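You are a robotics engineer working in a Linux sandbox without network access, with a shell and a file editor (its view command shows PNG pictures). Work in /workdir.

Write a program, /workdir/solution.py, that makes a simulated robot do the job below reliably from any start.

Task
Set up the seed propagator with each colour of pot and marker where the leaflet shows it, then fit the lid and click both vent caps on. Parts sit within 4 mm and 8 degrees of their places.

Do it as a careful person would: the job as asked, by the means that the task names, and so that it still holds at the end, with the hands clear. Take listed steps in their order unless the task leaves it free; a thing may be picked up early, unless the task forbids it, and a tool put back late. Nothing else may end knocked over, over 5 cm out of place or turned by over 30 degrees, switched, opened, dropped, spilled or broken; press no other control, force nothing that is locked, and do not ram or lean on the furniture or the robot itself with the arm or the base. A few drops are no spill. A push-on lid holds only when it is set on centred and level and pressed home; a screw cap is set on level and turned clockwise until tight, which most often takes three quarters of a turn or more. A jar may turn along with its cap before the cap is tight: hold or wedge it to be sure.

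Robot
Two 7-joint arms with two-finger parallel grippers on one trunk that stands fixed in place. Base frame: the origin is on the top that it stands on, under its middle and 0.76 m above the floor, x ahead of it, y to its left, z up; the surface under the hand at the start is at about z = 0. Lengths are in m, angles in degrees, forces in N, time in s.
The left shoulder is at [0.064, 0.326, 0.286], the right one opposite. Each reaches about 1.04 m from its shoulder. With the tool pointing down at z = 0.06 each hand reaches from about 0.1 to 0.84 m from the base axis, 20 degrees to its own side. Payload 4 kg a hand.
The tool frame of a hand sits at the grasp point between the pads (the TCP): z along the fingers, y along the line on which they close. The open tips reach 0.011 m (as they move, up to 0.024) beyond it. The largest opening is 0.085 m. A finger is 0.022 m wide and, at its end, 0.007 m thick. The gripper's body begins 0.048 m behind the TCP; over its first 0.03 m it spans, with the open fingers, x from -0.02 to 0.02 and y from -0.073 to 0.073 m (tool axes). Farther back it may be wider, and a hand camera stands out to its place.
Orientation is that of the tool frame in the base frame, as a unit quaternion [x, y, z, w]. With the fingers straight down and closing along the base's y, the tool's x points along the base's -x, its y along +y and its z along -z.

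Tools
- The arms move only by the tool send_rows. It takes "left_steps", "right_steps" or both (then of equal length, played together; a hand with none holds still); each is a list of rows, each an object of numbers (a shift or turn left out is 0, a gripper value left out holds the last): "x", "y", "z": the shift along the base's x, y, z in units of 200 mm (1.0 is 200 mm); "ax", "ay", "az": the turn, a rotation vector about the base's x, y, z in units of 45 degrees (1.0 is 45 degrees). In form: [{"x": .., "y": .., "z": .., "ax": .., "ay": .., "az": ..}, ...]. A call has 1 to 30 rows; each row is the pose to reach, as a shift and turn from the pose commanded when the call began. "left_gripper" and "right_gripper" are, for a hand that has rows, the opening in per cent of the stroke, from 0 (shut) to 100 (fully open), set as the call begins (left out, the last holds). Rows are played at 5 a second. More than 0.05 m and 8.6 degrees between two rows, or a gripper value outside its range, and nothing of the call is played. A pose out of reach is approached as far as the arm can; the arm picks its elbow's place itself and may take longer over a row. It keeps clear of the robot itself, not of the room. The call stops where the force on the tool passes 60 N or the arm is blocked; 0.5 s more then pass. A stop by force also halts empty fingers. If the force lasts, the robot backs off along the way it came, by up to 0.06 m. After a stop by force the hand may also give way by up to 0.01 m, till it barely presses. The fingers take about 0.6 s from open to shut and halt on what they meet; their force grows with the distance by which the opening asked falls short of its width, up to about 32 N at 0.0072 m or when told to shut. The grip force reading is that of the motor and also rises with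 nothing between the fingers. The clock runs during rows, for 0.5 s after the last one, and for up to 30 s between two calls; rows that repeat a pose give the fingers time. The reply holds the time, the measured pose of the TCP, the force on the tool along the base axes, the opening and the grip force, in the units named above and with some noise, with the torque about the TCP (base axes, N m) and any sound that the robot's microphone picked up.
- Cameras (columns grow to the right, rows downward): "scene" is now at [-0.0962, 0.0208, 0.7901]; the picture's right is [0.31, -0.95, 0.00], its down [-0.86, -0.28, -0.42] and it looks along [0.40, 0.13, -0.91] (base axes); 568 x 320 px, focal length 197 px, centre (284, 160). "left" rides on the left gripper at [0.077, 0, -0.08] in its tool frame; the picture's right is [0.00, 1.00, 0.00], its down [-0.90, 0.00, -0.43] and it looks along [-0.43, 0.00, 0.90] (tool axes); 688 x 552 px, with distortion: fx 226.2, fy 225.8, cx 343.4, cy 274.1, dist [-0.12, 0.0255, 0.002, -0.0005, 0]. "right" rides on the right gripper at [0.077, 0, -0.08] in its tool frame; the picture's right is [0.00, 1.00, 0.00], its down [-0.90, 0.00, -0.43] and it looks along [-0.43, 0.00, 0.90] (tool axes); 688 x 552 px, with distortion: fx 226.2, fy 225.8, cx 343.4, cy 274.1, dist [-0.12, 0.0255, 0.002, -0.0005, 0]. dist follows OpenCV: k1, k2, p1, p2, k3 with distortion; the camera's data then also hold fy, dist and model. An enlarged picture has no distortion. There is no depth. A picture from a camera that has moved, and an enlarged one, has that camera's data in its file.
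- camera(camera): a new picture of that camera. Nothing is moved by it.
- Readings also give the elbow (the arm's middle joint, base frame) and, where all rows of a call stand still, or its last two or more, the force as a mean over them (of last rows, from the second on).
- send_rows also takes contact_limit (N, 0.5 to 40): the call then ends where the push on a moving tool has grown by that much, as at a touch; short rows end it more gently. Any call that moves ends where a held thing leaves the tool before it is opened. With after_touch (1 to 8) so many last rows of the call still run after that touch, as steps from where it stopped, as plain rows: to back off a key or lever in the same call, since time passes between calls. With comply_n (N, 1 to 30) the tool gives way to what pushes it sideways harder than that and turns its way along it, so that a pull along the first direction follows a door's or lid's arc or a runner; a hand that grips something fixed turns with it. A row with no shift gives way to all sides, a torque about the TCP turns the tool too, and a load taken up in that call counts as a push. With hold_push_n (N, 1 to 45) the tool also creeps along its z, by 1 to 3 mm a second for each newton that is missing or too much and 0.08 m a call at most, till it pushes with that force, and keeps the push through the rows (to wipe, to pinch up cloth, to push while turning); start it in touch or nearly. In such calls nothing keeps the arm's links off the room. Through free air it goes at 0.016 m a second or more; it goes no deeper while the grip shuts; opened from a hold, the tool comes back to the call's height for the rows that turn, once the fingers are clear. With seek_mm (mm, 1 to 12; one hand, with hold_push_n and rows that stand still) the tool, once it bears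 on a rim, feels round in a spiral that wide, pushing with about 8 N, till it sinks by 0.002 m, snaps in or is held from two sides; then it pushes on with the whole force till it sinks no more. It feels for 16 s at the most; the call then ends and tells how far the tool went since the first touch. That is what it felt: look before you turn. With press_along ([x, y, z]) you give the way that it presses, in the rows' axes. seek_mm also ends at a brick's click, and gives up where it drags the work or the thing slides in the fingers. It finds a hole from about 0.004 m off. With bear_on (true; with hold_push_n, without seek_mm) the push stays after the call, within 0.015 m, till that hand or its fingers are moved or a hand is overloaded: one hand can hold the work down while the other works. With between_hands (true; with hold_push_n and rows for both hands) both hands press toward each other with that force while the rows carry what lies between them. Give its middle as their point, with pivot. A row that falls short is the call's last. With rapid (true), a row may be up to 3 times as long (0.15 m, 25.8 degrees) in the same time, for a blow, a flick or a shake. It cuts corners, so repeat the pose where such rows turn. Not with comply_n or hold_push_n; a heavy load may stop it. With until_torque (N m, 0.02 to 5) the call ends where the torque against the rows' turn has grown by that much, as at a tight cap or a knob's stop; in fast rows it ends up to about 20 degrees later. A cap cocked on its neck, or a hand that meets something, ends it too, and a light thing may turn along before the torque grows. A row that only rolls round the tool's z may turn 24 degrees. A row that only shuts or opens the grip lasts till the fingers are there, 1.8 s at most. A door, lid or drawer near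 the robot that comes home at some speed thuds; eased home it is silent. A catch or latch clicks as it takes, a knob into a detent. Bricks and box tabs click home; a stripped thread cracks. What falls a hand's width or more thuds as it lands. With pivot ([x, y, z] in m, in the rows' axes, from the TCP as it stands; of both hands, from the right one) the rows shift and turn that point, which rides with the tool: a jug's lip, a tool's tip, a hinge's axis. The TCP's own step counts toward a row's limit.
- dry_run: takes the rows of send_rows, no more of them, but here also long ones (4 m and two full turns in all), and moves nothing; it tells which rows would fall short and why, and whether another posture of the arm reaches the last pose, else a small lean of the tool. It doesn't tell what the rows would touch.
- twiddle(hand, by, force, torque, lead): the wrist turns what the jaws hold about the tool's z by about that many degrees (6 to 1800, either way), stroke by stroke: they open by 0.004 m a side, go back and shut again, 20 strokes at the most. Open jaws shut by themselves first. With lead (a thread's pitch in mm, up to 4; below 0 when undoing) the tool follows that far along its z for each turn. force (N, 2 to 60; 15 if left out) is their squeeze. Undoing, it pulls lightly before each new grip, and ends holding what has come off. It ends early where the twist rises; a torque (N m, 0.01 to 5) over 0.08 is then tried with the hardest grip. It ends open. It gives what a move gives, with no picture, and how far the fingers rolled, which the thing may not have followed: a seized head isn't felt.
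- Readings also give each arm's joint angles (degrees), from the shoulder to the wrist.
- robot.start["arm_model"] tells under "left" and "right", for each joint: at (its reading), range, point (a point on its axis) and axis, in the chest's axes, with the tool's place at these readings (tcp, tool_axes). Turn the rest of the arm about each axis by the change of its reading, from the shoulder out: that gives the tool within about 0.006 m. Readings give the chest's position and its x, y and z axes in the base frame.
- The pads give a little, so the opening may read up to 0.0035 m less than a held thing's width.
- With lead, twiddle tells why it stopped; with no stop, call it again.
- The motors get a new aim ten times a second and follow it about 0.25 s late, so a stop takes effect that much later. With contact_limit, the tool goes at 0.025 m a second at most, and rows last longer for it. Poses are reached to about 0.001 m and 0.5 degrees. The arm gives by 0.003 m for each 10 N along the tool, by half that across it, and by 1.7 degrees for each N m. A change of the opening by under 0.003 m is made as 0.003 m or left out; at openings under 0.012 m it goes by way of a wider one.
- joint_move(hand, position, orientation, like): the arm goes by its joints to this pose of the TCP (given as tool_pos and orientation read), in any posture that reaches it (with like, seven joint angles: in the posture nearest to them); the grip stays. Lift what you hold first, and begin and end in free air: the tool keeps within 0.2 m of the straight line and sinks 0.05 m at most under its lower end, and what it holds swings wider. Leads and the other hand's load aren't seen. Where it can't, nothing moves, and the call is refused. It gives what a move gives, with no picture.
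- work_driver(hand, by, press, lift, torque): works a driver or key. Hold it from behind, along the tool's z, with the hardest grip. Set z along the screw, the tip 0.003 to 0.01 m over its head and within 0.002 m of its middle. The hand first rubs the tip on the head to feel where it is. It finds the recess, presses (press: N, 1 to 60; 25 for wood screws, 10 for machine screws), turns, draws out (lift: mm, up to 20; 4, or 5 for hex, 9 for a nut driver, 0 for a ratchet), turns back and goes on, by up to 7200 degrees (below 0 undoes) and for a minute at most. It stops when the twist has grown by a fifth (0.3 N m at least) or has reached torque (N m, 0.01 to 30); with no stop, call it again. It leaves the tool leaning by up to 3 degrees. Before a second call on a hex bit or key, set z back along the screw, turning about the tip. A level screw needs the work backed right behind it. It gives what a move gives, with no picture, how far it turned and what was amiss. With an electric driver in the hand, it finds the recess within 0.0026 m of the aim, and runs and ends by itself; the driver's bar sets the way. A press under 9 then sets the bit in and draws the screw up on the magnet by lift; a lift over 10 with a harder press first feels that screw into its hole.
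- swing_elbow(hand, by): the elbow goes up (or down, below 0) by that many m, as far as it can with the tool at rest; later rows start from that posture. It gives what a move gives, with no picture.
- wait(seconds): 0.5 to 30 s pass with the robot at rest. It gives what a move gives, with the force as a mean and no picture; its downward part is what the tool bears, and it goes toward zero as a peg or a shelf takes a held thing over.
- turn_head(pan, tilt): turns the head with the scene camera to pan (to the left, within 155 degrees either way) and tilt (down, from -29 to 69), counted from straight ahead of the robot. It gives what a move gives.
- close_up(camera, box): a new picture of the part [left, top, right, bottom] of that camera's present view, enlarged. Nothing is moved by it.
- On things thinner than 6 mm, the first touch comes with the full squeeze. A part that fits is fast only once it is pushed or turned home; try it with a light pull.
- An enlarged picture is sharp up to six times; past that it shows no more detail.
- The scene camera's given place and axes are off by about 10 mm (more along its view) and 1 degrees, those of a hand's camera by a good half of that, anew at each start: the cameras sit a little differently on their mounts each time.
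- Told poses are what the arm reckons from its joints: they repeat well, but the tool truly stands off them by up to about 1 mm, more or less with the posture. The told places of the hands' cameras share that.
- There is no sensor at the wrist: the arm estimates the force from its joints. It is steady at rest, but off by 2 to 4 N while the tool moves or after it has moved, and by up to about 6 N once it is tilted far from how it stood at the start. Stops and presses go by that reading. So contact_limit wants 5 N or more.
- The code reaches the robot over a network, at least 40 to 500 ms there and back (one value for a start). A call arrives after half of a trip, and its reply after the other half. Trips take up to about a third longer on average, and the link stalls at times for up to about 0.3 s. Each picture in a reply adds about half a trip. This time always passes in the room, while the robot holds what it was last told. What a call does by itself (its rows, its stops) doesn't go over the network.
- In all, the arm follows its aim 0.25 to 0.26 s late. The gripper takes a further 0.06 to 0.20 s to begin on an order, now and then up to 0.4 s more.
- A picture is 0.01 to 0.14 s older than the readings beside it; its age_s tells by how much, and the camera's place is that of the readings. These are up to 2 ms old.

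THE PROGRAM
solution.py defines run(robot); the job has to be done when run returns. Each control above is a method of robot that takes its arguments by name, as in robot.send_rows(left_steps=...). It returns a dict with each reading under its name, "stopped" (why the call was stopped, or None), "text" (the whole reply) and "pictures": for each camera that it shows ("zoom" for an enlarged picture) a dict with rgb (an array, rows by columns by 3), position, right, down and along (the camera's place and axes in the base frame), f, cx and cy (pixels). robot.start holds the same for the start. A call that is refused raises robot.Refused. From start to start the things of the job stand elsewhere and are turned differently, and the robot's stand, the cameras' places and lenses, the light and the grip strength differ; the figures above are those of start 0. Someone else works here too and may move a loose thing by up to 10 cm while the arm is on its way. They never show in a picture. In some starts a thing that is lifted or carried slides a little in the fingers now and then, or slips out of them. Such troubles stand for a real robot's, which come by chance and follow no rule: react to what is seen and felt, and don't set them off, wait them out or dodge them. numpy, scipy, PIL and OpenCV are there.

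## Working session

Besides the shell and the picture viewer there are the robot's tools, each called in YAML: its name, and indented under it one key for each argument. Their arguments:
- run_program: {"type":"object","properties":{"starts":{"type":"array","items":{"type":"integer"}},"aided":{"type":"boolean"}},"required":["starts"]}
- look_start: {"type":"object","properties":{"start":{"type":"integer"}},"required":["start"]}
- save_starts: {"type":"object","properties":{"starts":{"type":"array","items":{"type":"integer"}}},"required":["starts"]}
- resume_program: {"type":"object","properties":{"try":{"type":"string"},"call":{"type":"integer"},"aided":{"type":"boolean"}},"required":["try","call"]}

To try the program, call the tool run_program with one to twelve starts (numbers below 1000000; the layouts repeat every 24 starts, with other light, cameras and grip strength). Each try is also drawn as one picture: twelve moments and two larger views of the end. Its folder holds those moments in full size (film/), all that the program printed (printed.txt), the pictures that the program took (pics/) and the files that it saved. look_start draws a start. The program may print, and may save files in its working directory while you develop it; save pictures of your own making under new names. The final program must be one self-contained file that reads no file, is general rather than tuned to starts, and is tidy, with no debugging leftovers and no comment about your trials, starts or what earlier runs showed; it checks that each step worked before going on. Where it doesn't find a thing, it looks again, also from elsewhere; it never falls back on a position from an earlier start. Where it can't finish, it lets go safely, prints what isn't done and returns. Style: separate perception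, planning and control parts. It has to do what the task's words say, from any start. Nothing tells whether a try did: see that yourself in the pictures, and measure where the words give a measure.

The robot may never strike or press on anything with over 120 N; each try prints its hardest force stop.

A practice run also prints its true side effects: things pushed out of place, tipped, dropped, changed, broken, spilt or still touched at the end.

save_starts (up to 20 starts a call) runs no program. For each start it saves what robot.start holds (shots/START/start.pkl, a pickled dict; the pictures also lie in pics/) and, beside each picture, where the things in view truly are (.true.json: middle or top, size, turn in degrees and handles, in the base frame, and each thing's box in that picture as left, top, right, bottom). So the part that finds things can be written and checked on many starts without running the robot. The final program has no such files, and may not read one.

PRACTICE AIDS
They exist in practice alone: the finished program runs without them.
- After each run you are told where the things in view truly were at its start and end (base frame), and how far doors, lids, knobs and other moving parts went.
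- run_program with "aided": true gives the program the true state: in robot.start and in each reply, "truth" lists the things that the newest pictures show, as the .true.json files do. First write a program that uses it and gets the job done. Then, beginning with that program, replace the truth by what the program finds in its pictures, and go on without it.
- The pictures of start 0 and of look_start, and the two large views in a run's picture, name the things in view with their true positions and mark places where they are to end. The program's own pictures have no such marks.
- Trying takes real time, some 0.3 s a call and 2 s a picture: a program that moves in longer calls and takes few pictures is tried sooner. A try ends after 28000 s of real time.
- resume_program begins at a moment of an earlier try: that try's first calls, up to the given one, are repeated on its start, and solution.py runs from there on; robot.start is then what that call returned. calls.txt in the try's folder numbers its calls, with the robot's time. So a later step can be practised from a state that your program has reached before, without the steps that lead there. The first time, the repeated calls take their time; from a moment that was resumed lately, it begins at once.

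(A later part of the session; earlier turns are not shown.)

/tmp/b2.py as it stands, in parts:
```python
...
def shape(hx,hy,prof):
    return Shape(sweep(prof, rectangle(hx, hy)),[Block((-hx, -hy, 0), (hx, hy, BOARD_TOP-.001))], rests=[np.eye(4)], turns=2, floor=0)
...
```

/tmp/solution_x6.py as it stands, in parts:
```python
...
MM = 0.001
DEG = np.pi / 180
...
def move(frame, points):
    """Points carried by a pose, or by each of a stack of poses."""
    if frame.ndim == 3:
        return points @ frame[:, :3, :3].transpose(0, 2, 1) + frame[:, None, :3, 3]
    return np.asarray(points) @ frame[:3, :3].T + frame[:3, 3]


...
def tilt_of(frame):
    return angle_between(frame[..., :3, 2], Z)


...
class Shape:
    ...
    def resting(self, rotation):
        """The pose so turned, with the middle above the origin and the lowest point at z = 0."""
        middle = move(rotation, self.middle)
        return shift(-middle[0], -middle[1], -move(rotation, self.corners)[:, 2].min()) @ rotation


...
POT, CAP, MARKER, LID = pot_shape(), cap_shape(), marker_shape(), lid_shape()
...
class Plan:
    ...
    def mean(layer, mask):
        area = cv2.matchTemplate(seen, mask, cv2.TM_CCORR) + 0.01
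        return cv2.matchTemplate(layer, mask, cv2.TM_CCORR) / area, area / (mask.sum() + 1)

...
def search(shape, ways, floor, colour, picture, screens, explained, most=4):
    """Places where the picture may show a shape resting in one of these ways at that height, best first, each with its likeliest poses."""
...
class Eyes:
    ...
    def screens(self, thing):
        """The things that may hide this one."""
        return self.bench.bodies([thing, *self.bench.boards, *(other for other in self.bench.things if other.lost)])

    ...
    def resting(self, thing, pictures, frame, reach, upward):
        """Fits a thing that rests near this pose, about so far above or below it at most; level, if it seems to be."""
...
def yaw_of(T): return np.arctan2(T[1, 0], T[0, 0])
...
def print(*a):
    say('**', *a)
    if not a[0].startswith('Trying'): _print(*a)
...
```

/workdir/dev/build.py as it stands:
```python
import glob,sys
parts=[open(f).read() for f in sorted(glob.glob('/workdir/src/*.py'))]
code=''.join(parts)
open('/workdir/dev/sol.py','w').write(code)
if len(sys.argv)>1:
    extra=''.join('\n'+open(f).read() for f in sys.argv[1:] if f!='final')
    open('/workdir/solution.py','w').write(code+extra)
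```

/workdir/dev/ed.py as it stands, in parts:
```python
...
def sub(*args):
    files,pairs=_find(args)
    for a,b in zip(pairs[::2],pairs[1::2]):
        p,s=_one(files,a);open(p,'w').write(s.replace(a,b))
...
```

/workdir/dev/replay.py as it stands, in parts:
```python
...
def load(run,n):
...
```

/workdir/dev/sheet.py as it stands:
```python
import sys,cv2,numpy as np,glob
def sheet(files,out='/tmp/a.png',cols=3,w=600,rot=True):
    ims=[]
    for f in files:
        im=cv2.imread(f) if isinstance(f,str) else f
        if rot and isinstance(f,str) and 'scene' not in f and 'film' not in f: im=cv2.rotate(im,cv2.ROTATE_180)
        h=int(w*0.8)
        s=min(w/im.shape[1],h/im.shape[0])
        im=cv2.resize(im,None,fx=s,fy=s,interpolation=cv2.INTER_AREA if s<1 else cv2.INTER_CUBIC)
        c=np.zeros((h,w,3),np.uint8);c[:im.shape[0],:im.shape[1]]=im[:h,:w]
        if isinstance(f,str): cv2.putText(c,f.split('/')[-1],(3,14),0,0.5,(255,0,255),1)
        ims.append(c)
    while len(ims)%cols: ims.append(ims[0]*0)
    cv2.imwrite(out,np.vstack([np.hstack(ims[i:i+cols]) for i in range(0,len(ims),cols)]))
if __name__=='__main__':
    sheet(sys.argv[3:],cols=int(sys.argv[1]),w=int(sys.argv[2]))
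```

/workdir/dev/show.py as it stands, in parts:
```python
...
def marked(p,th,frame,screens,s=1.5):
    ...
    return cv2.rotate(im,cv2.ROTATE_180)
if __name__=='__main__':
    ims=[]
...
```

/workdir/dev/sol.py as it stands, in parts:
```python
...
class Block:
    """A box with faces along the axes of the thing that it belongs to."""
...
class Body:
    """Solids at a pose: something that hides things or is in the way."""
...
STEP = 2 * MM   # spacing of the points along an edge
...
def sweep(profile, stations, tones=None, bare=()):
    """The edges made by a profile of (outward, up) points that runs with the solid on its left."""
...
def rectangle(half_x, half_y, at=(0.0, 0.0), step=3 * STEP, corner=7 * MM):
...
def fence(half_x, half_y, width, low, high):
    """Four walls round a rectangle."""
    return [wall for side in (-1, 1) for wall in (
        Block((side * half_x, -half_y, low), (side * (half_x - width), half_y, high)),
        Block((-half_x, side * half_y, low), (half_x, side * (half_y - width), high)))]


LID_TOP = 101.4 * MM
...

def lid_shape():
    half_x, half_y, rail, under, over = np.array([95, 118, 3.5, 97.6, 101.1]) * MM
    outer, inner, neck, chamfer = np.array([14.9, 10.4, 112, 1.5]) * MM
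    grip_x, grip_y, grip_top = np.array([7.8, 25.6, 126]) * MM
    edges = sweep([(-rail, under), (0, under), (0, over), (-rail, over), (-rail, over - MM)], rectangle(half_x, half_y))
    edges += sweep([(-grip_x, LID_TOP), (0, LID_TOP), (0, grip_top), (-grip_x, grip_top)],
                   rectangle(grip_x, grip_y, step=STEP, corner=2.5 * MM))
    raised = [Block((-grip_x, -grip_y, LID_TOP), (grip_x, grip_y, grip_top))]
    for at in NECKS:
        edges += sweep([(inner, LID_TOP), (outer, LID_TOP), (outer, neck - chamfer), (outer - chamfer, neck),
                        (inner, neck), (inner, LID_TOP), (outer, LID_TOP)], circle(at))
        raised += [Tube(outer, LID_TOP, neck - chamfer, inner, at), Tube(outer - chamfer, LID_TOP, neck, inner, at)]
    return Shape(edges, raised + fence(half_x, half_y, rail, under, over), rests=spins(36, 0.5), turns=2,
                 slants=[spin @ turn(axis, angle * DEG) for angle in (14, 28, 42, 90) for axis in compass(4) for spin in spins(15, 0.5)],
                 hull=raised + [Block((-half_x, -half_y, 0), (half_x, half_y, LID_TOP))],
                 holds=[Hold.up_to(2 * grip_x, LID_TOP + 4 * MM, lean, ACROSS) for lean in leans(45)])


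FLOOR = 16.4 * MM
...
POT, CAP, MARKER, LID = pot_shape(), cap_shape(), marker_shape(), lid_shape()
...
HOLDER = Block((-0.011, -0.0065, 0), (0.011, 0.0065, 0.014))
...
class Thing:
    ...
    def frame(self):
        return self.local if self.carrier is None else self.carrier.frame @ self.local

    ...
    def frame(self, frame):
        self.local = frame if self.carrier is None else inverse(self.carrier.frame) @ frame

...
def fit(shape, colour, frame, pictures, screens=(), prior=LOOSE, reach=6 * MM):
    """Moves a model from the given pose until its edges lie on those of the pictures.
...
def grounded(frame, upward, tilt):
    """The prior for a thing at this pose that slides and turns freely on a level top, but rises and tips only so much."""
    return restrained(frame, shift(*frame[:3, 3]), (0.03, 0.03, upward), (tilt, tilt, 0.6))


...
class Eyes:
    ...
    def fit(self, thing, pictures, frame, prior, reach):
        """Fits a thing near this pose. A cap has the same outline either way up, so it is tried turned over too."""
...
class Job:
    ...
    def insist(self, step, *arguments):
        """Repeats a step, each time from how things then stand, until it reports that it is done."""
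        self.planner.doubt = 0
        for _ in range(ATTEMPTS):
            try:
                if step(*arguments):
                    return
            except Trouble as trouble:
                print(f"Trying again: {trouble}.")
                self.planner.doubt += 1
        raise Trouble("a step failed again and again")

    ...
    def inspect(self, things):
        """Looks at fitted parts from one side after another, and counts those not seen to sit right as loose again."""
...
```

View /tmp/a.png

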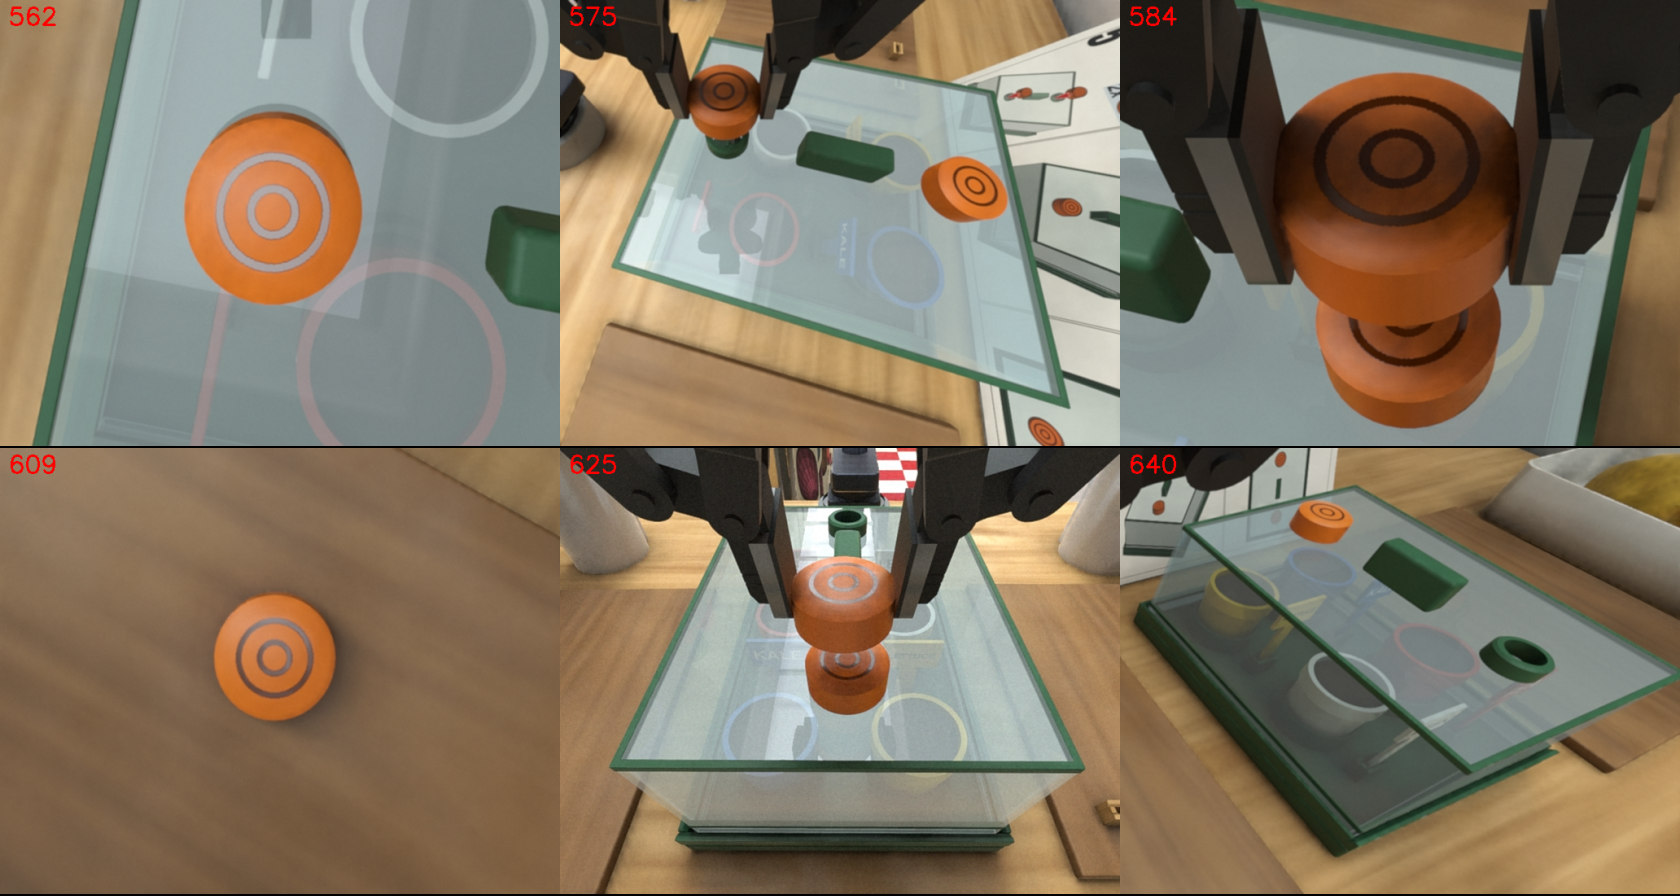

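```bash
cd /workdir; python3 dev/build.py >/dev/null; cd dev; cat > /tmp/t1.py <<'EOF'
import sys;sys.path.insert(0,'/workdir/dev')
from show import *
run='021_start181'
ims=[]
for n in (575,625):
    j,a,p=load(run,n);th=j.by['lid'];th.lost=False
    print('frame',th.middle/MM,yaw_of(th.frame)/DEG,j.truth['lid'])
    for share in (1,.4,2):
        f=j.eyes.resting(th,[p],th.frame,share*8*MM,2*MM); print(n,share,round(f.quality,2),f.count,move(f.frame,LID.middle)/MM,tilt_of(f.frame)/DEG)
    f=j.eyes.resting(th,[p],th.frame,8*MM,2*MM)
    ims.append(marked(p,th,f.frame,j.eyes.screens(th)))
sheet(ims,'/tmp/a.png',2,950)
EOF
python3 /tmp/t1.py; cd ..; grep -h "locate lid" runs/016_*/log.txt | awk '{print $7}' | sort | uniq -c | head -30 | tr '\n' ' '
```

```text
frame [294.3  -9.8  78.9] -89.90576627558013 {'name': 'propagator lid', 'centre': [0.295, -0.009, 0.08], 'size': [0.19, 0.236, 0.127], 'yaw': 90.0, 'tilt': 0, 'foot_top_z': [0.016, 0.143]}
575 1 0.67 259 [294.4  -9.7  79.4] 0.0
575 0.4 0.67 259 [294.4  -9.7  79.4] 0.0
575 2 0.67 259 [294.4  -9.7  79.4] 0.0
frame [294.5  -9.9  79.5] 90.00972820455517 {'name': 'propagator lid', 'centre': [0.295, -0.009, 0.08], 'size': [0.19, 0.236, 0.127], 'yaw': 90.0, 'tilt': 0, 'foot_top_z': [0.016, 0.143]}
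625 1 0.71 256 [294.8  -9.8  79.2] 0.0
625 0.4 0.71 256 [294.8  -9.8  79.2] 0.0
625 2 0.71 256 [294.8  -9.8  79.2] 0.0
      2 q0.74       1 q0.77       2 q0.79       4 q0.80       3 q0.81       5 q0.82       2 q0.84       3 q0.85       1 q0.87       2 q0.88       4 q0.89       2 q0.90       4 q0.91       8 q0.92       6 q0.93       7 q0.94       9 q0.95       5 q0.96       5 q0.97       3 q0.98       2 q0.99 
```

View /tmp/a.png

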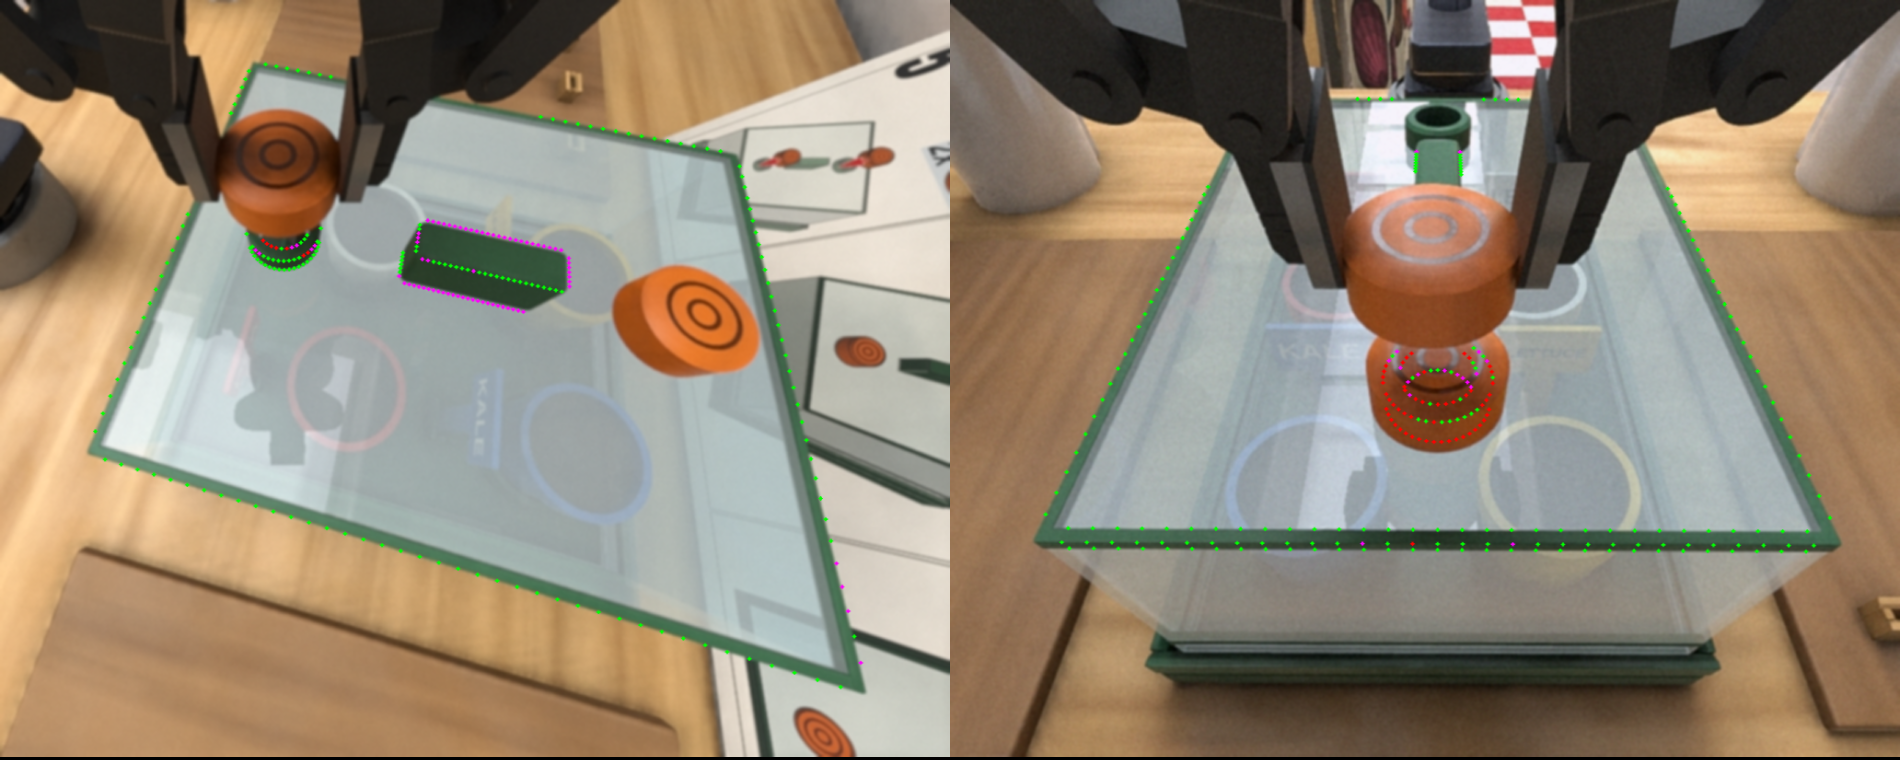

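```bash
cd /workdir; cat > dev/margins.py <<'EOF'
import sys,re,glob,collections,numpy as np
q=collections.defaultdict(list)
for pat in sys.argv[1:]:
  for f in glob.glob(f'/workdir/runs/{pat}*/log.txt'):
    cur=None
    for l in open(f):
        m=re.search(r'\] take (\w+ ?\w*) ',l)
        if m: cur='lid' if m[1].startswith('lid') else m[1].split()[-1]
        m=re.search(r'locate (.*) (True|False) q([\d.]+)',l)
        if m: q['locate '+re.sub(r'^(red|blue|yellow|white) | \d','',m[1])].append(float(m[3]) if m[2]=='True' else 0)
        m=re.search(r'held q([\d.]+) t\S+ n(\d+)',l)
        if m and int(m[2])>=55: q['held '+str(cur)].append(float(m[1]))
        if 'held FAILED' in l: q['held '+str(cur)].append(0)
for k,v in sorted(q.items()):
    v=np.array(v);print(f'{k:16} n={len(v):4} fail={np.sum(v==0):3}',np.percentile(v[v>0],[0,2,10,50]).round(2))
EOF
python3 dev/margins.py 016 015
```

```text
held cap         n= 119 fail=  7 [0.72 0.74 0.83 0.96]
held lid         n=  66 fail=  0 [0.84 0.87 0.88 0.92]
held marker      n= 268 fail=  2 [0.74 0.84 0.92 0.96]
held pot         n= 176 fail=  0 [0.87 0.9  0.93 0.97]
locate base      n= 266 fail=  0 [0.74 0.79 0.84 0.94]
locate lid       n= 161 fail=  0 [0.32 0.58 0.8  0.93]
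locate marker    n= 405 fail=  9 [0.3  0.58 0.84 0.99]
locate pot       n= 391 fail=  3 [0.75 0.93 0.95 0.98]
locate vent cap  n= 200 fail=  0 [0.81 0.84 0.94 0.99]
```

```bash
cd /workdir; cat > dev/t_q.py <<'EOF'
"""t_q.py pattern regex [worst]: refits the logged checks; prints quality percentiles"""
import sys,re;sys.path.insert(0,'/workdir/dev')
from show import *
def cases(pats,rx):
    for pat in pats.split(','):
      for f in sorted(glob.glob(f'/workdir/runs/{pat}*/log.txt')):
        for l in open(f):
            m=re.search(r'^\[(\d+) .*locate ('+rx+') (True|False)',l)
            if m and os.path.exists(f.replace('log.txt',f'p{int(m[1]):04d}.pkl')): yield f.split('/')[-2],int(m[1]),m[2]
if __name__=='__main__':
    out=[]
    for run,n,name in cases(sys.argv[1],sys.argv[2]):
        j,a,p=load(run,n);th=j.by[name];th.lost=False
        f=j.eyes.resting(th,[p],th.frame,8*MM,2*MM);t=j.truth.get(name)
        e=move(f.frame,th.shape.middle)-t['centre'] if t else np.zeros(3)
        if np.linalg.norm(e)<.004: out.append((f.quality,run,n,name,e))
    q=np.array([o[0] for o in out]);E=np.array([o[4] for o in out])/MM
    print(len(q),'q',[round(x,2) for x in np.percentile(q,[0,2,10,25,50])],'err mean',E.mean(0).round(2).tolist(),'sd',E.std(0).round(2).tolist())
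    print(' '.join(f'{o[1]},{o[2]},"{o[3]}"' for o in sorted(out,key=lambda o:o[0])[:6]))
EOF
cd dev; time python3 t_q.py 016,021_start181 lid
```

```text
91 q [np.float64(0.58), np.float64(0.6), np.float64(0.77), np.float64(0.83), np.float64(0.92)] err mean [-0.19, 0.32, -0.69] sd [0.8, 0.92, 0.33]
021_start181,1007,"lid" 021_start181,768,"lid" 021_start181,1020,"lid" 021_start181,646,"lid" 021_start181,575,"lid" 021_start181,625,"lid"
real	0m10.542s
user	0m10.453s
sys	0m0.332s
```

```bash
cd /workdir/dev; time python3 t_q.py 016 base; cat ed.py
```

```text
138 q [np.float64(0.77), np.float64(0.81), np.float64(0.85), np.float64(0.89), np.float64(0.94)] err mean [0.08, 0.34, 0.13] sd [0.84, 0.8, 0.34]
016_start164,317,"base" 016_start165,148,"base" 016_start167,298,"base" 016_start163,110,"base" 016_start155,291,"base" 016_start160,103,"base"
"""sub(a,b,a,b...) / between(start,end,new): edit whichever src file holds the text; a first argument ending in .py names the file"""
import glob
def _find(args):
    if args[0].endswith('.py'): return ['/workdir/'+args[0]],args[1:]
    return sorted(glob.glob('/workdir/src/*.py')),args
def _one(files,a):
    hits=[(p,open(p).read()) for p in files if a in open(p).read()]
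    assert len(hits)==1 and hits[0][1].count(a)==1,(a,[(p,s.count(a)) for p,s in hits])
    return hits[0]
def sub(*args):
    files,pairs=_find(args)
    for a,b in zip(pairs[::2],pairs[1::2]):
        p,s=_one(files,a);open(p,'w').write(s.replace(a,b))
def between(*args):
    files,(start,end,new)=_find(args)
    p,s=_one(files,start);a=s.index(start);b=s.index(end,a+1) if end else len(s)
    open(p,'w').write(s[:a]+new+s[b:])
real	0m17.878s
user	0m17.662s
sys	0m0.367s
```

```bash
cd /workdir/dev; cat > /tmp/t2.py <<'EOF'
import sys;sys.path.insert(0,'/workdir/dev')
from t_q import *
import sol,inspect
src=inspect.getsource(sol.lid_shape)
C=[(r,n) for r,n,_ in cases('016,021_start17,021_start180','lid')]+[('021_start181',575)]
data=[]
for r,n in C:
    j,a,p=load(r,n);th=j.by['lid'];th.lost=False
    if np.linalg.norm(th.middle-j.truth['lid']['centre'])<.005: data.append((p,th.frame.copy(),j.eyes.screens(th),np.array(j.truth['lid']['centre'])))
def ev(tag,**kw):
    s=src
    for a,b in kw.get('subs',[]): assert a in s,a; s=s.replace(a,b)
    ns=dict(vars(sol));exec(s,ns);L=ns['lid_shape']();L.tolerance=kw.get('tol',.45)*MM
    q=[];E=[]
    for p,fr,sc,c in data:
        f=fit(L,'green',fr,[p],sc,grounded(fr,2*MM,.2*DEG),3*MM);q.append(f.quality);E.append(move(f.frame,L.middle)-c)
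    print(tag,len(q),np.percentile(q,[0,2,10,25,50]).round(2).tolist(),(np.array(E)/MM).mean(0).round(2).tolist(),(np.array(E)/MM).std(0).round(2).tolist())
ev('now');ev('tol .7',tol=.7)
old='[(-grip_x, LID_TOP), (0, LID_TOP), (0, grip_top), (-grip_x, grip_top)]'
for gx,gy,gt,c,cb in [(8,26,126.4,1.5,1.5),(8,26,126.4,1.5,0.01),(8,26,126.4,2,2),(8,26,126.4,1,1),(8,26,126.0,1.5,1.5),(8,25.6,126.4,1.5,1.5),(7.8,25.6,126.4,1.5,1.5)]:
    ev((gx,gy,gt,c,cb),subs=[(old,f'[(-grip_x, LID_TOP), (-{cb}*MM, LID_TOP), (0, LID_TOP+{cb}*MM), (0, grip_top-{c}*MM), (-{c}*MM, grip_top), (-grip_x, grip_top)]'),('[7.8, 25.6, 126]',f'[{gx},{gy},{gt}]'),
       ('raised = [Block((-grip_x, -grip_y, LID_TOP), (grip_x, grip_y, grip_top))]',f'raised = [Block((-grip_x, -grip_y, LID_TOP+{cb}*MM), (grip_x, grip_y, grip_top-{c}*MM)),Block((-grip_x+{c}*MM, -grip_y+{c}*MM, LID_TOP), (grip_x-{c}*MM, grip_y-{c}*MM, grip_top))]')])
EOF
python3 /tmp/t2.py; python3 show.py 016_start164,317,base 016_start165,148,base 016_start167,298,base 016_start163,110,base
```

```text
now 124 [0.67, 0.75, 0.8, 0.85, 0.92] [-0.08, 0.19, -0.65] [0.88, 1.01, 0.32]
tol .7 124 [0.69, 0.81, 0.83, 0.89, 0.95] [-0.08, 0.19, -0.65] [0.88, 1.01, 0.32]
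(8, 26, 126.4, 1.5, 1.5) 124 [0.84, 0.86, 0.9, 0.94, 0.96] [-0.09, 0.17, -0.36] [0.89, 1.01, 0.33]
(8, 26, 126.4, 1.5, 0.01) 124 [0.71, 0.74, 0.81, 0.85, 0.92] [-0.09, 0.18, -0.4] [0.89, 1.01, 0.32]
(8, 26, 126.4, 2, 2) 124 [0.82, 0.87, 0.91, 0.94, 0.95] [-0.1, 0.17, -0.35] [0.89, 1.01, 0.33]
(8, 26, 126.4, 1, 1) 124 [0.65, 0.75, 0.83, 0.87, 0.93] [-0.09, 0.18, -0.42] [0.88, 1.01, 0.33]
(8, 26, 126.0, 1.5, 1.5) 124 [0.86, 0.87, 0.9, 0.94, 0.96] [-0.1, 0.17, -0.52] [0.9, 1.01, 0.34]
(8, 25.6, 126.4, 1.5, 1.5) 124 [0.85, 0.88, 0.91, 0.94, 0.96] [-0.09, 0.17, -0.38] [0.89, 1.01, 0.33]
(7.8, 25.6, 126.4, 1.5, 1.5) 124 [0.88, 0.91, 0.93, 0.94, 0.96] [-0.1, 0.17, -0.4] [0.89, 1.0, 0.32]
016_start164 317 base 0.77 383 [309.9 -96.1  17.5] 0.0 [0.31, -0.096, 0.017]
016_start165 148 base 0.79 407 [291.5  51.3  17.3] 0.0 [0.292, 0.051, 0.017]
016_start167 298 base 0.8 421 [275.  -14.5  16.7] 0.0 [0.276, -0.018, 0.017]
016_start163 110 base 0.81 471 [298.9 -86.8  17.8] 0.0 [0.299, -0.087, 0.017]
```

View /tmp/a.png

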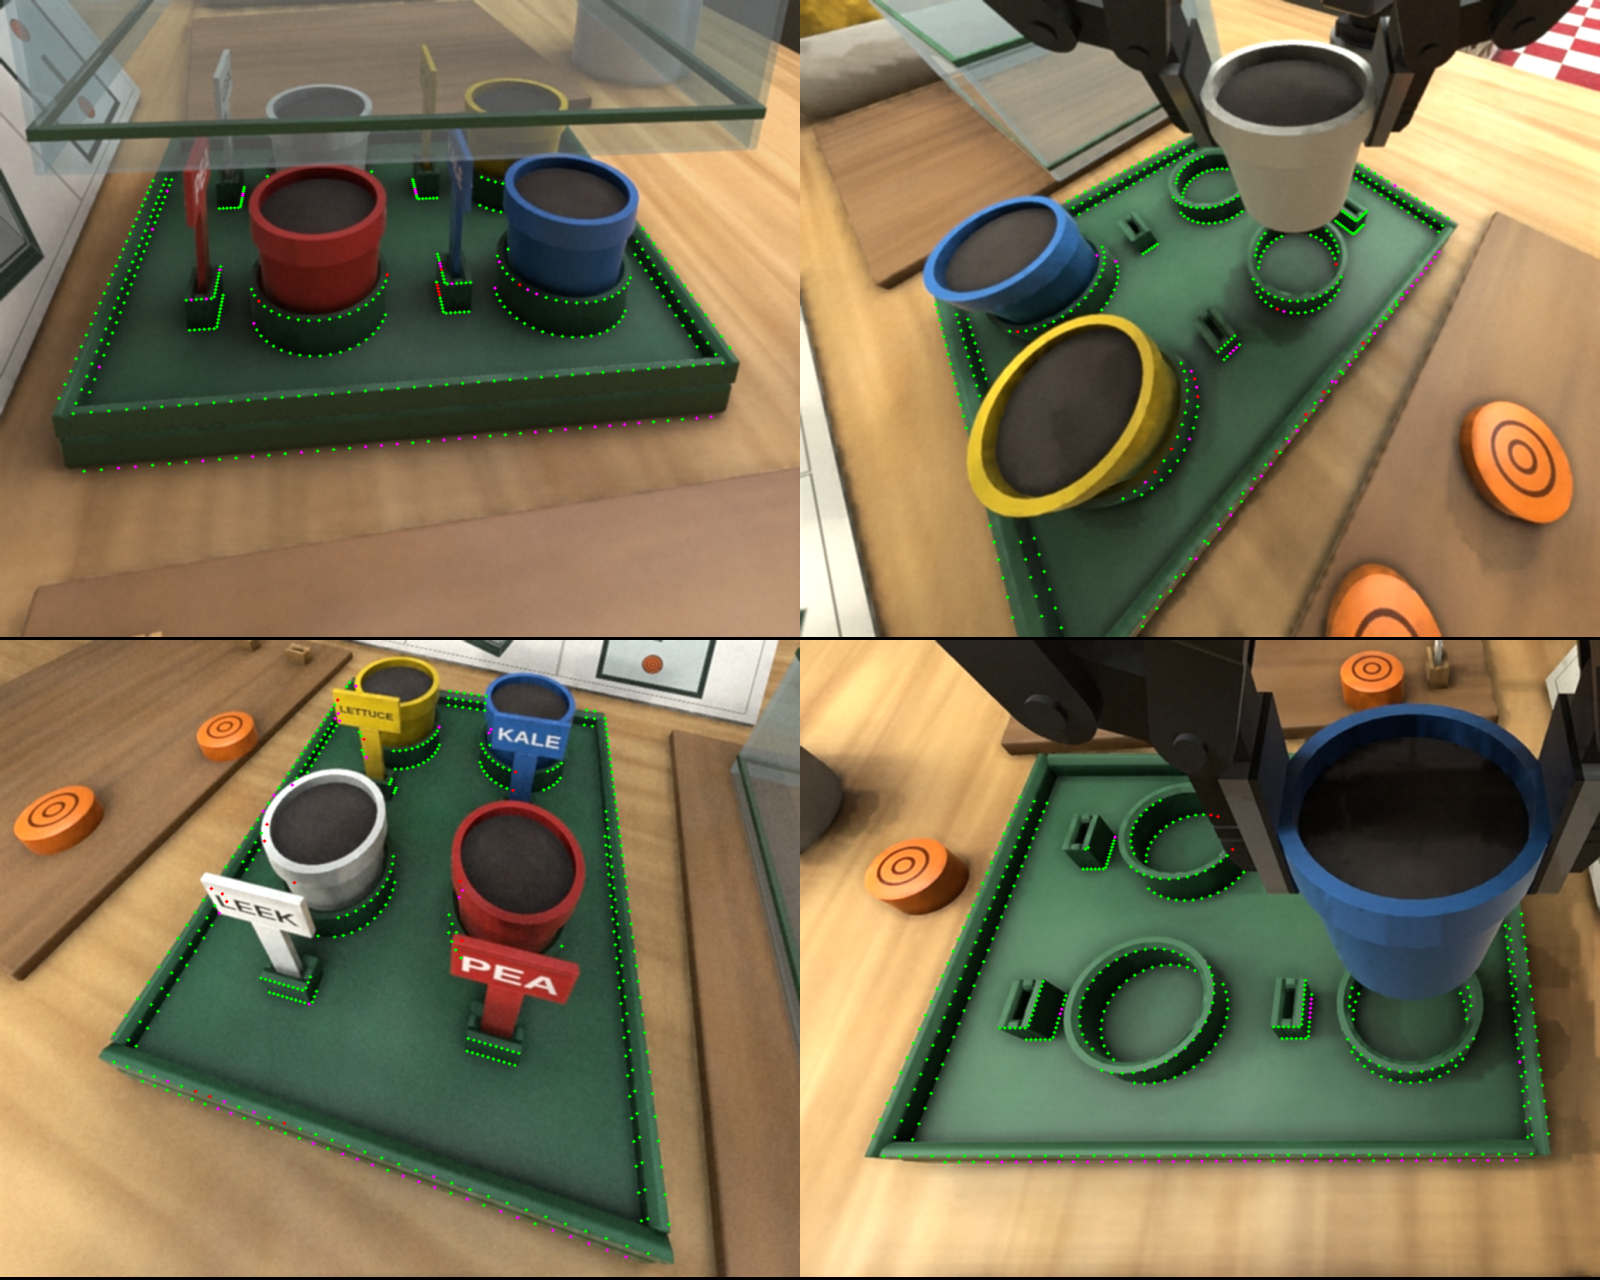

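```bash
cd /workdir/dev; python3 - <<'EOF'
from ed import *
sub('''    edges += sweep([(-grip_x, LID_TOP), (0, LID_TOP), (0, grip_top), (-grip_x, grip_top)],
                   rectangle(grip_x, grip_y, step=STEP, corner=2.5 * MM))
    raised = [Block((-grip_x, -grip_y, LID_TOP), (grip_x, grip_y, grip_top))]
''','''    edges += sweep([(-grip_x, LID_TOP), (-chamfer, LID_TOP), (0, LID_TOP + chamfer), (0, grip_top - chamfer),
                    (-chamfer, grip_top), (-grip_x, grip_top)], rectangle(grip_x, grip_y, step=STEP, corner=2.5 * MM))
    raised = [Block((-grip_x, -grip_y, LID_TOP + chamfer), (grip_x, grip_y, grip_top - chamfer)),
              Block((chamfer - grip_x, chamfer - grip_y, LID_TOP), (grip_x - chamfer, grip_y - chamfer, grip_top))]
''','[7.8, 25.6, 126]','[7.8, 25.6, 126.4]')
EOF
cd ..; python3 dev/build.py; cd dev; cat > tune.py <<'EOF'
import sys;sys.path.insert(0,'/workdir/dev')
from t_q import *
import sol,inspect
def gather(pats,rx,every=1):
    data=[]
    for r,n,name in list(cases(pats,rx))[::every]:
        j,a,p=load(r,n);th=j.by[name];th.lost=False
        ts=j.truth['caps'] if th.shape is CAP else [j.truth[name]]
        c=min((np.array(t['centre']) for t in ts),key=lambda c:np.linalg.norm(c-th.middle))
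        if np.linalg.norm(th.middle-c)<.005:
            sc=j.eyes.screens(th)+([Body("holder", th.frame, [HOLDER])] if th.shape is MARKER and tilt_of(th.frame)<.3 else [])
            data.append((p,th.frame.copy(),sc,c,th.colour,(r,n,name)))
    return data
def ev(fn,data,tag,subs=(),tilt=.2):
    s=inspect.getsource(getattr(sol,fn))
    for a,b in subs: assert a in s,a; s=s.replace(a,b)
    ns=dict(vars(sol));exec(s,ns);L=ns[fn]()
    q=[];E=[]
    for p,fr,sc,c,col,_ in data:
        f=fit(L,col,fr,[p],sc,grounded(fr,2*MM,tilt*DEG),3*MM);q.append(f.quality);E.append(move(f.frame,L.middle)-c)
    print(tag,len(q),np.percentile(q,[0,2,10,25,50]).round(2).tolist(),(np.array(E)/MM).mean(0).round(2).tolist(),(np.array(E)/MM).std(0).round(2).tolist())
    return q
EOF
cat > /tmp/t3.py <<'EOF'
import sys;sys.path.insert(0,'/workdir/dev')
from tune import *
D=gather('016','base')
ev('base_shape',D,'now')
old='[(-rim, 0), (0, 0), (0, rim_top)'
so='solids = [Block((-half_x, -half_y, 0), (half_x, half_y, FLOOR))] + fence(half_x, half_y, rim - MM, 0, rim_top)'
for ins,c in [(0,1),(0,1.5),(0,2),(0,3),(.7,1.5),(1.2,1),(1.2,2)]:
    prof=f'[(-rim, 0), (-{ins+c}*MM, 0), (-{ins}*MM, {c}*MM), '+(f'(-{ins}*MM, FLOOR), (0,FLOOR), ' if ins else '')+'(0, rim_top)'
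    ev('base_shape',D,(ins,c),[(old,prof),(so,f'solids = [Block((-half_x+{ins+c}*MM, -half_y+{ins+c}*MM, 0), (half_x-{ins+c}*MM, half_y-{ins+c}*MM, FLOOR))] + fence(half_x, half_y, rim - MM, {"FLOOR" if ins else str(c)+"*MM"}, rim_top)')])
EOF
python3 /tmp/t3.py; grep -h "held.* q0.7\|held FAILED" ../runs/015_*/log.txt ../runs/016_*/log.txt -l | tr '\n' ' '; grep "held.* q0.7\|held FAILED" ../runs/01[56]_*/log.txt | cut -c9-120
```

```text
now 138 [0.53, 0.81, 0.85, 0.89, 0.94] [0.09, 0.33, 0.13] [0.84, 0.78, 0.36]
(0, 1) 138 [0.52, 0.74, 0.79, 0.87, 0.93] [0.09, 0.33, 0.13] [0.84, 0.78, 0.36]
(0, 1.5) 138 [0.55, 0.76, 0.81, 0.88, 0.93] [0.09, 0.33, 0.13] [0.84, 0.78, 0.36]
(0, 2) 138 [0.54, 0.76, 0.83, 0.89, 0.94] [0.09, 0.32, 0.13] [0.84, 0.78, 0.36]
(0, 3) 138 [0.55, 0.72, 0.77, 0.84, 0.92] [0.09, 0.33, 0.13] [0.84, 0.78, 0.36]
(0.7, 1.5) 138 [0.59, 0.72, 0.82, 0.89, 0.94] [0.09, 0.32, 0.13] [0.83, 0.78, 0.36]
(1.2, 1) 138 [0.53, 0.74, 0.84, 0.89, 0.94] [0.09, 0.32, 0.13] [0.82, 0.78, 0.36]
(1.2, 2) 138 [0.53, 0.74, 0.81, 0.88, 0.93] [0.1, 0.33, 0.13] [0.83, 0.78, 0.36]
../runs/015_start122/log.txt ../runs/015_start130/log.txt ../runs/015_start134/log.txt ../runs/016_start160/log.txt ../runs/016_start166/log.txt 015_start122/log.txt:[486 905s 1055r]   held q0.76 t0.01 n228 fits 14 change [-0.1 -0.   0.1 -0.1  0.1  0. ] err
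015_start130/log.txt:[255 531s 591r]   held q0.74 t0.00 n134 fits 14 change [ 0.   0.7 -0.7 -0.3  0.5 -0. ] err 
015_start134/log.txt:[284 517s 607r]   held FAILED 0.7116564417177914 err [-1.5  1.  -2. ] tilt 100.2/100 yaw -4
016_start160/log.txt:[427 855s 970r]   held FAILED 0.6688396349413298 err [-0.1 -0.7  0.3] tilt 99.3/82
016_start160/log.txt:[437 875s 995r]   held FAILED 0.7165354330708661 err [-0.2 -0.8 -0.3] tilt 98.6/82
016_start160/log.txt:[440 879s 1001r]   held q0.74 t0.08 n133 fits 14 change [-2.6  0.5 -2.   0.3  2.6 -0. ] err
016_start160/log.txt:[447 895s 1019r]   held FAILED 0.6549019607843137 err [-0.6 -2.4  1.9] tilt 101.1/82
016_start160/log.txt:[457 916s 1043r]   held FAILED 0.7041884816753927 err [ 0.1 -0.7 -0.2] tilt 98.7/82
016_start160/log.txt:[460 919s 1050r]   held q0.73 t0.08 n134 fits 14 change [-2.3  0.6 -1.9  0.4  2.6 -0. ] err
016_start160/log.txt:[468 950s 1085r]   held q0.72 t0.12 n278 fits 14 change [ 2.4 -0.2  3.8 -0.5 -2.7 -0.1] err
016_start160/log.txt:[471 955s 1091r]   held q0.79 t0.07 n281 fits 14 change [ 0.1  0.2  0.5  0.1 -0.1 -0. ] err
016_start160/log.txt:[473 958s 1096r]   held FAILED 0.6853333333333333 err [0.7 1.5 0. ] tilt 108.0/72
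016_start160/log.txt:[483 982s 1125r]   held FAILED 0.6392156862745099 err [-0.2  0.1 -0.2] tilt 99.4/82
016_start160/log.txt:[486 986s 1132r]   held q0.75 t0.08 n138 fits 14 change [ 0.7  0.6 -0.3 -0.1 -0.9  0. ] err
016_start160/log.txt:[495 1012s 1162r]   held q0.74 t0.07 n265 fits 14 change [ 0.3  0.1  1.5 -0.  -0.3  0. ] er
016_start160/log.txt:[498 1017s 1168r]   held q0.77 t0.06 n263 fits 14 change [ 0.3  0.2 -0.1 -0.  -0.   0. ] er
016_start160/log.txt:[500 1020s 1172r]   held q0.78 t0.09 n244 fits 14 change [-0.1 -0.1  0.6 -0.   0.1 -0. ] er
016_start160/log.txt:[510 1046s 1201r]   held FAILED 0.7071320182094083 err [ 0.  -0.2  2.1] tilt 0.2/180
016_start166/log.txt:[291 514s 677r]   held FAILED 0.43478260869565216 err [  0.5 -20.9 -11.3] tilt 56.7/21 yaw 
016_start166/log.txt:[303 537s 706r]   held q0.79 t0.15 n20 fits 14 change [0.1 0.1 0.6 8.5 0.7 0. ] err [ 0.1 -
016_start166/log.txt:[313 558s 733r]   held q0.78 t0.17 n21 fits 14 change [ 0.3  2.5  1.4 10.3  0.9 -0.3] err [
016_start166/log.txt:[322 577s 759r]   held q0.78 t0.18 n19 fits 14 change [0.2 1.  0.1 3.2 0.5 0.1] err [ 0.1 -
```

```bash
cd /workdir; awk -F'[[ ]' '$2>=256 && $2<=394' runs/021_start172/log.txt | grep -v "scan \|take \| pot \|MISS" | sed 's/yellow marker/ym/; s/ [0-9]*s [0-9]*r\]/]/; s/Trying again: //' | cut -c1-130 | head -44;  awk -F'[[ ]' '$2>=235 && $2<=590' runs/021_start178/log.txt | grep "yellow marker\|held F" | grep -v "scan \|take \| pot \|MISS" | sed 's/yellow marker/ym/; s/ [0-9]*s [0-9]*r\]/]/; s/Trying again: //' | cut -c1-130 | head -60
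```

```text
[256] ** the ym has slipped from the fingers.
[260]   spot ym err [-0.7 -0.8 -1.1] tilt 95.6/97 yaw 146.6/-34.0 zooms 1
[264]   spot ym err [-0.7 -0.8 -1.1] tilt 96.1/97 yaw 146.5/-34.0 zooms 1
[264] DRAG ym [439.3 283.2   8.9] tilt 96 ('left', array([35. , 60.6]), 15, 56)
[269]   locate ym True q0.89 t0.81 n130 err [ 0.6 -0.2 -0.8] tilt 96.6/97 yaw 146.1/-34.0
[293]   spot ym err [-0.2 -2.8 -3.6] tilt 96.6/97 yaw 148.3/-32.0 zooms 1
[293]   grasp left w12 gap 4.5 cost 703
[300]   locate ym True q0.67 t0.45 n116 err [ 4.7 10.7 -9.7] tilt 14.5/97 yaw 141.3/-32.0
[300] ** the ym is not where it was.
[304]   spot ym err [-2.2 -0.6  5. ] tilt 82.6/97 yaw 147.1/-32.0 zooms 1
[304] DRAG ym [440.8 284.4  15. ] tilt 83 ('left', array([35. , 60.6]), 15, 45)
[310]   locate ym True q0.63 t0.53 n126 err [-3.1 -0.4  4. ] tilt 66.3/97 yaw 111.2/-32.0
[310] ** the ym is not where it was.
[314]   spot ym err [ -0.8  -1.  -10.4] tilt 85.6/97 yaw 150.5/-32.0 zooms 1
[314] DRAG ym [442.2 284.   -0.4] tilt 86 ('left', array([35. , 60.6]), 15, 90)
[321]   locate ym True q0.72 t0.59 n134 err [ 3.3 -1.1 -9.6] tilt 86.9/97 yaw 152.5/-32.0
[324]   TRUTH moved ym [0.442, 0.284, 0.01] -> [0.45, 0.283, 0.008] 99
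[331]   spot ym err [-2.   0.4  3.1] tilt 93.8/99 yaw 159.1/-23.0 zooms 1
[331]   grasp None
[331] ** there is no way to get hold of the ym for its place.
[337]   spot ym err [-1.4 -0.1 -8.4] tilt 92.9/99 yaw 156.6/-23.0 zooms 1
[341]   spot ym err [-1.1 -0.1 -9.7] tilt 90.0/99 yaw 156.9/-23.0 zooms 1
[341] DRAG ym [448.9 282.9  -1.7] tilt 90 ('left', array([41.6, 24. ]), 15, 86)
[347]   locate ym True q0.45 t0.41 n124 err [ -5.5   4.1 -18.6] tilt 70.1/99 yaw 159.0/-23.0
[347] ** the ym is not where it was.
[352]   spot ym err [-1.  -0.3 -8.8] tilt 90.0/99 yaw 157.3/-23.0 zooms 1
[352] DRAG ym [449.  282.7  -0.8] tilt 90 ('left', array([41.6, 24. ]), 15, 94)
[357]   locate ym True q0.44 t0.42 n124 err [ -5.9   4.3 -19. ] tilt 69.7/99 yaw 158.6/-23.0
[357] ** the ym is not where it was.
[361]   spot ym err [-1.  -1.  -5.4] tilt 90.0/99 yaw 157.8/-23.0 zooms 1
[361]   grasp left w12 gap 7.0 cost 718
[366]   locate ym True q0.85 t0.69 n165 err [-1.  -0.4  1.1] tilt 100.3/99 yaw 156.9/-23.0
[366] ** the ym is not where it was.
[370]   spot ym err [-1.4 -0.3 -1.4] tilt 99.6/99 yaw 156.9/-23.0 zooms 1
[370] DRAG ym [448.6 282.7   6.6] tilt 100 ('left', array([35. , 60.6]), 15, 95)
[374]   locate ym True q0.85 t0.67 n194 err [-0.7 -0.2 -0.8] tilt 97.8/99 yaw 157.2/-23.0
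[384]   spot ym err [-1.5 -1.4 -0. ] tilt 90.0/98 yaw 159.8/-20.0 zooms 1
[384]   grasp left w12 gap 4.5 cost 701
[389]   locate ym True q0.89 t0.83 n112 err [-0.4 -1.4  2.7] tilt 90.0/98 yaw 159.1/-20.0
[391]   TRUTH moved red marker [0.4, 0.296, 0.05] -> [0.397, 0.299, 0.05] 6
[392]   locate ym True q0.90 t0.88 n124 err [ 0.1 -1.1  0.5] tilt 95.8/98 yaw 159.0/-20.0
[394] ** the ym has moved.
[394] ** Putting off the ym.
[394]   grasp left w38 gap 7.0 cost 15
[235] ** the ym has slipped from the fingers.
[240]   spot ym err [-2.4 -1.2  6.6] tilt 75.5/85 yaw 98.9/101.0 zooms 1
[244]   locate ym True q0.85 t0.57 n56 err [  5.3  -5.  -17.5] tilt 67.4/85 yaw 60.2/101.0
[244] ** the ym is not where it was.
[250]   spot ym err [ 0.5 -0.7  6.7] tilt 80.2/85 yaw 101.1/101.0 zooms 1
[255]   locate ym True q0.85 t0.49 n49 err [ -0.6  -0.4 -12.5] tilt 86.9/85 yaw 93.1/101.0
[255] ** the ym is not where it was.
[261]   spot ym err [ 1.2 -1.2 -6.7] tilt 68.7/85 yaw 92.1/101.0 zooms 1
[294]   spot ym err [-1.2 -0.5  3.8] tilt 78.0/85 yaw 99.9/101.0 zooms 5
[299]   locate ym True q0.82 t0.66 n122 err [-0.9 -0.5  0.8] tilt 83.9/85 yaw 100.1/101.0
[299] ** the ym is not where it was.
[303]   locate ym True q0.89 t0.88 n119 err [-1.  -0.4 -0.2] tilt 84.9/85 yaw 100.1/101.0
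[307] ** the fingers met something on the way to the ym.
[312]   spot ym err [ 0.8 -1.6 -5.4] tilt 72.5/85 yaw 92.6/101.0 zooms 1
[317]   locate ym True q0.97 t0.65 n58 err [  6.5  -2.1 -20.9] tilt 59.2/85 yaw 71.0/101.0
[317] ** the ym is not where it was.
[322]   spot ym err [ 0.  -1.7  7.2] tilt 79.6/85 yaw 100.8/101.0 zooms 1
[327]   locate ym True q0.79 t0.77 n128 err [-2.  -1.9  3. ] tilt 83.9/85 yaw 100.0/101.0
[331] ** the fingers met something on the way to the ym.
[336]   spot ym err [-1.  -1.1  5.4] tilt 77.6/85 yaw 100.1/101.0 zooms 1
[340]   locate ym True q0.64 t0.63 n120 err [-2.9 -1.7  2.7] tilt 80.5/85 yaw 99.7/101.0
[340] ** the ym is not where it was.
[340] ** Putting off the ym.
[481]   locate ym True q0.87 t0.63 n40 err [ -0.8  -1.4 -11.9] tilt 89.8/85 yaw 95.1/101.0
[481] ** the ym is not where it was.
[486]   spot ym err [ 0.8 -0.3 -7.2] tilt 74.8/85 yaw 89.5/101.0 zooms 1
[486] DRAG ym [335.8  73.7  15.8] tilt 75 ('right', array([-35. ,  60.6]), 15, 15)
[490]   locate ym True q0.85 t0.71 n52 err [  5.9  -4.1 -14.6] tilt 50.1/85 yaw 74.3/101.0
[490] ** the ym is not where it was.
[494]   spot ym err [ 0.  -0.7 -6.1] tilt 112.4/85 yaw 100.1/101.0 zooms 1
[498]   locate ym True q0.77 t0.76 n62 err [ 1.2 -0.3 -7.4] tilt 113.7/85 yaw 100.8/101.0
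[501]   locate ym True q0.91 t0.81 n154 err [ 0.4 -0.7  1.8] tilt 83.3/85 yaw 101.1/101.0
[503] ** the ym has moved.
[508]   locate ym True q0.00 t0.00 n0 err [  4.9 -12.2 -15.3] tilt 94.6/85 yaw 95.6/101.0
[508] ** the ym is not where it was.
[514]   spot ym err [-1.1 -1.7  2.1] tilt 70.3/85 yaw 97.2/101.0 zooms 1
[520]   locate ym True q0.00 t0.00 n9 err [  4.7  -7.8 -18.1] tilt 106.5/85 yaw 88.6/101.0
[520] ** the ym is not where it was.
[537]   spot ym err [ 1.3 -1.  -7.3] tilt 74.9/85 yaw 91.3/101.0 zooms 1
[541]   locate ym True q0.82 t0.62 n61 err [  7.6 -13.3 -19.4] tilt 70.4/85 yaw 6.1/101.0
[541] ** the ym is not where it was.
[545]   spot ym err [-1.1 -2.3  4.9] tilt 74.6/85 yaw 98.7/101.0 zooms 1
[551]   locate ym True q0.84 t0.61 n58 err [  4.8  -5.7 -18. ] tilt 66.9/85 yaw 64.2/101.0
[551] ** the ym is not where it was.
[555]   spot ym err [-0.9 -1.2  5.4] tilt 78.4/85 yaw 100.4/101.0 zooms 1
[559]   locate ym True q0.85 t0.63 n50 err [  1.   -6.4 -17.3] tilt 83.7/85 yaw 83.6/101.0
[559] ** the ym is not where it was.
[559] ** Putting off the ym.
[563]   spot ym err [-1.4 -1.5  5.1] tilt 76.2/85 yaw 99.5/101.0 zooms 1
[567]   locate ym True q0.71 t0.59 n86 err [-0.2 -3.  -4.2] tilt 80.7/85 yaw -24.0/101.0
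[567] ** the ym is not where it was.
[571]   locate ym True q0.59 t0.51 n150 err [-1.3  0.4 -0.5] tilt 84.1/85 yaw 102.7/101.0
[574]   locate ym True q0.80 t0.65 n138 err [-1.3  0.3  0.2] tilt 84.1/85 yaw 101.9/101.0
[579]   held FAILED 0.6870370370370371 err [1.5 1.4 0.8] tilt 83.8/85 yaw 101.9/103.0
[579] ** the ym cannot be made out in the hand.
[580]   held FAILED 0.7108433734939759 err [1.5 1.4 0.8] tilt 83.8/85 yaw 101.9/103.0
[580] ** the ym cannot be made out in the hand.
[581]   held FAILED 0.6925925925925926 err [1.5 1.4 0.8] tilt 83.8/85 yaw 101.9/103.0
[581] ** the ym cannot be made out in the hand.
[582]   held FAILED 0.6777777777777778 err [1.5 1.4 0.8] tilt 83.8/85 yaw 101.9/103.0
```

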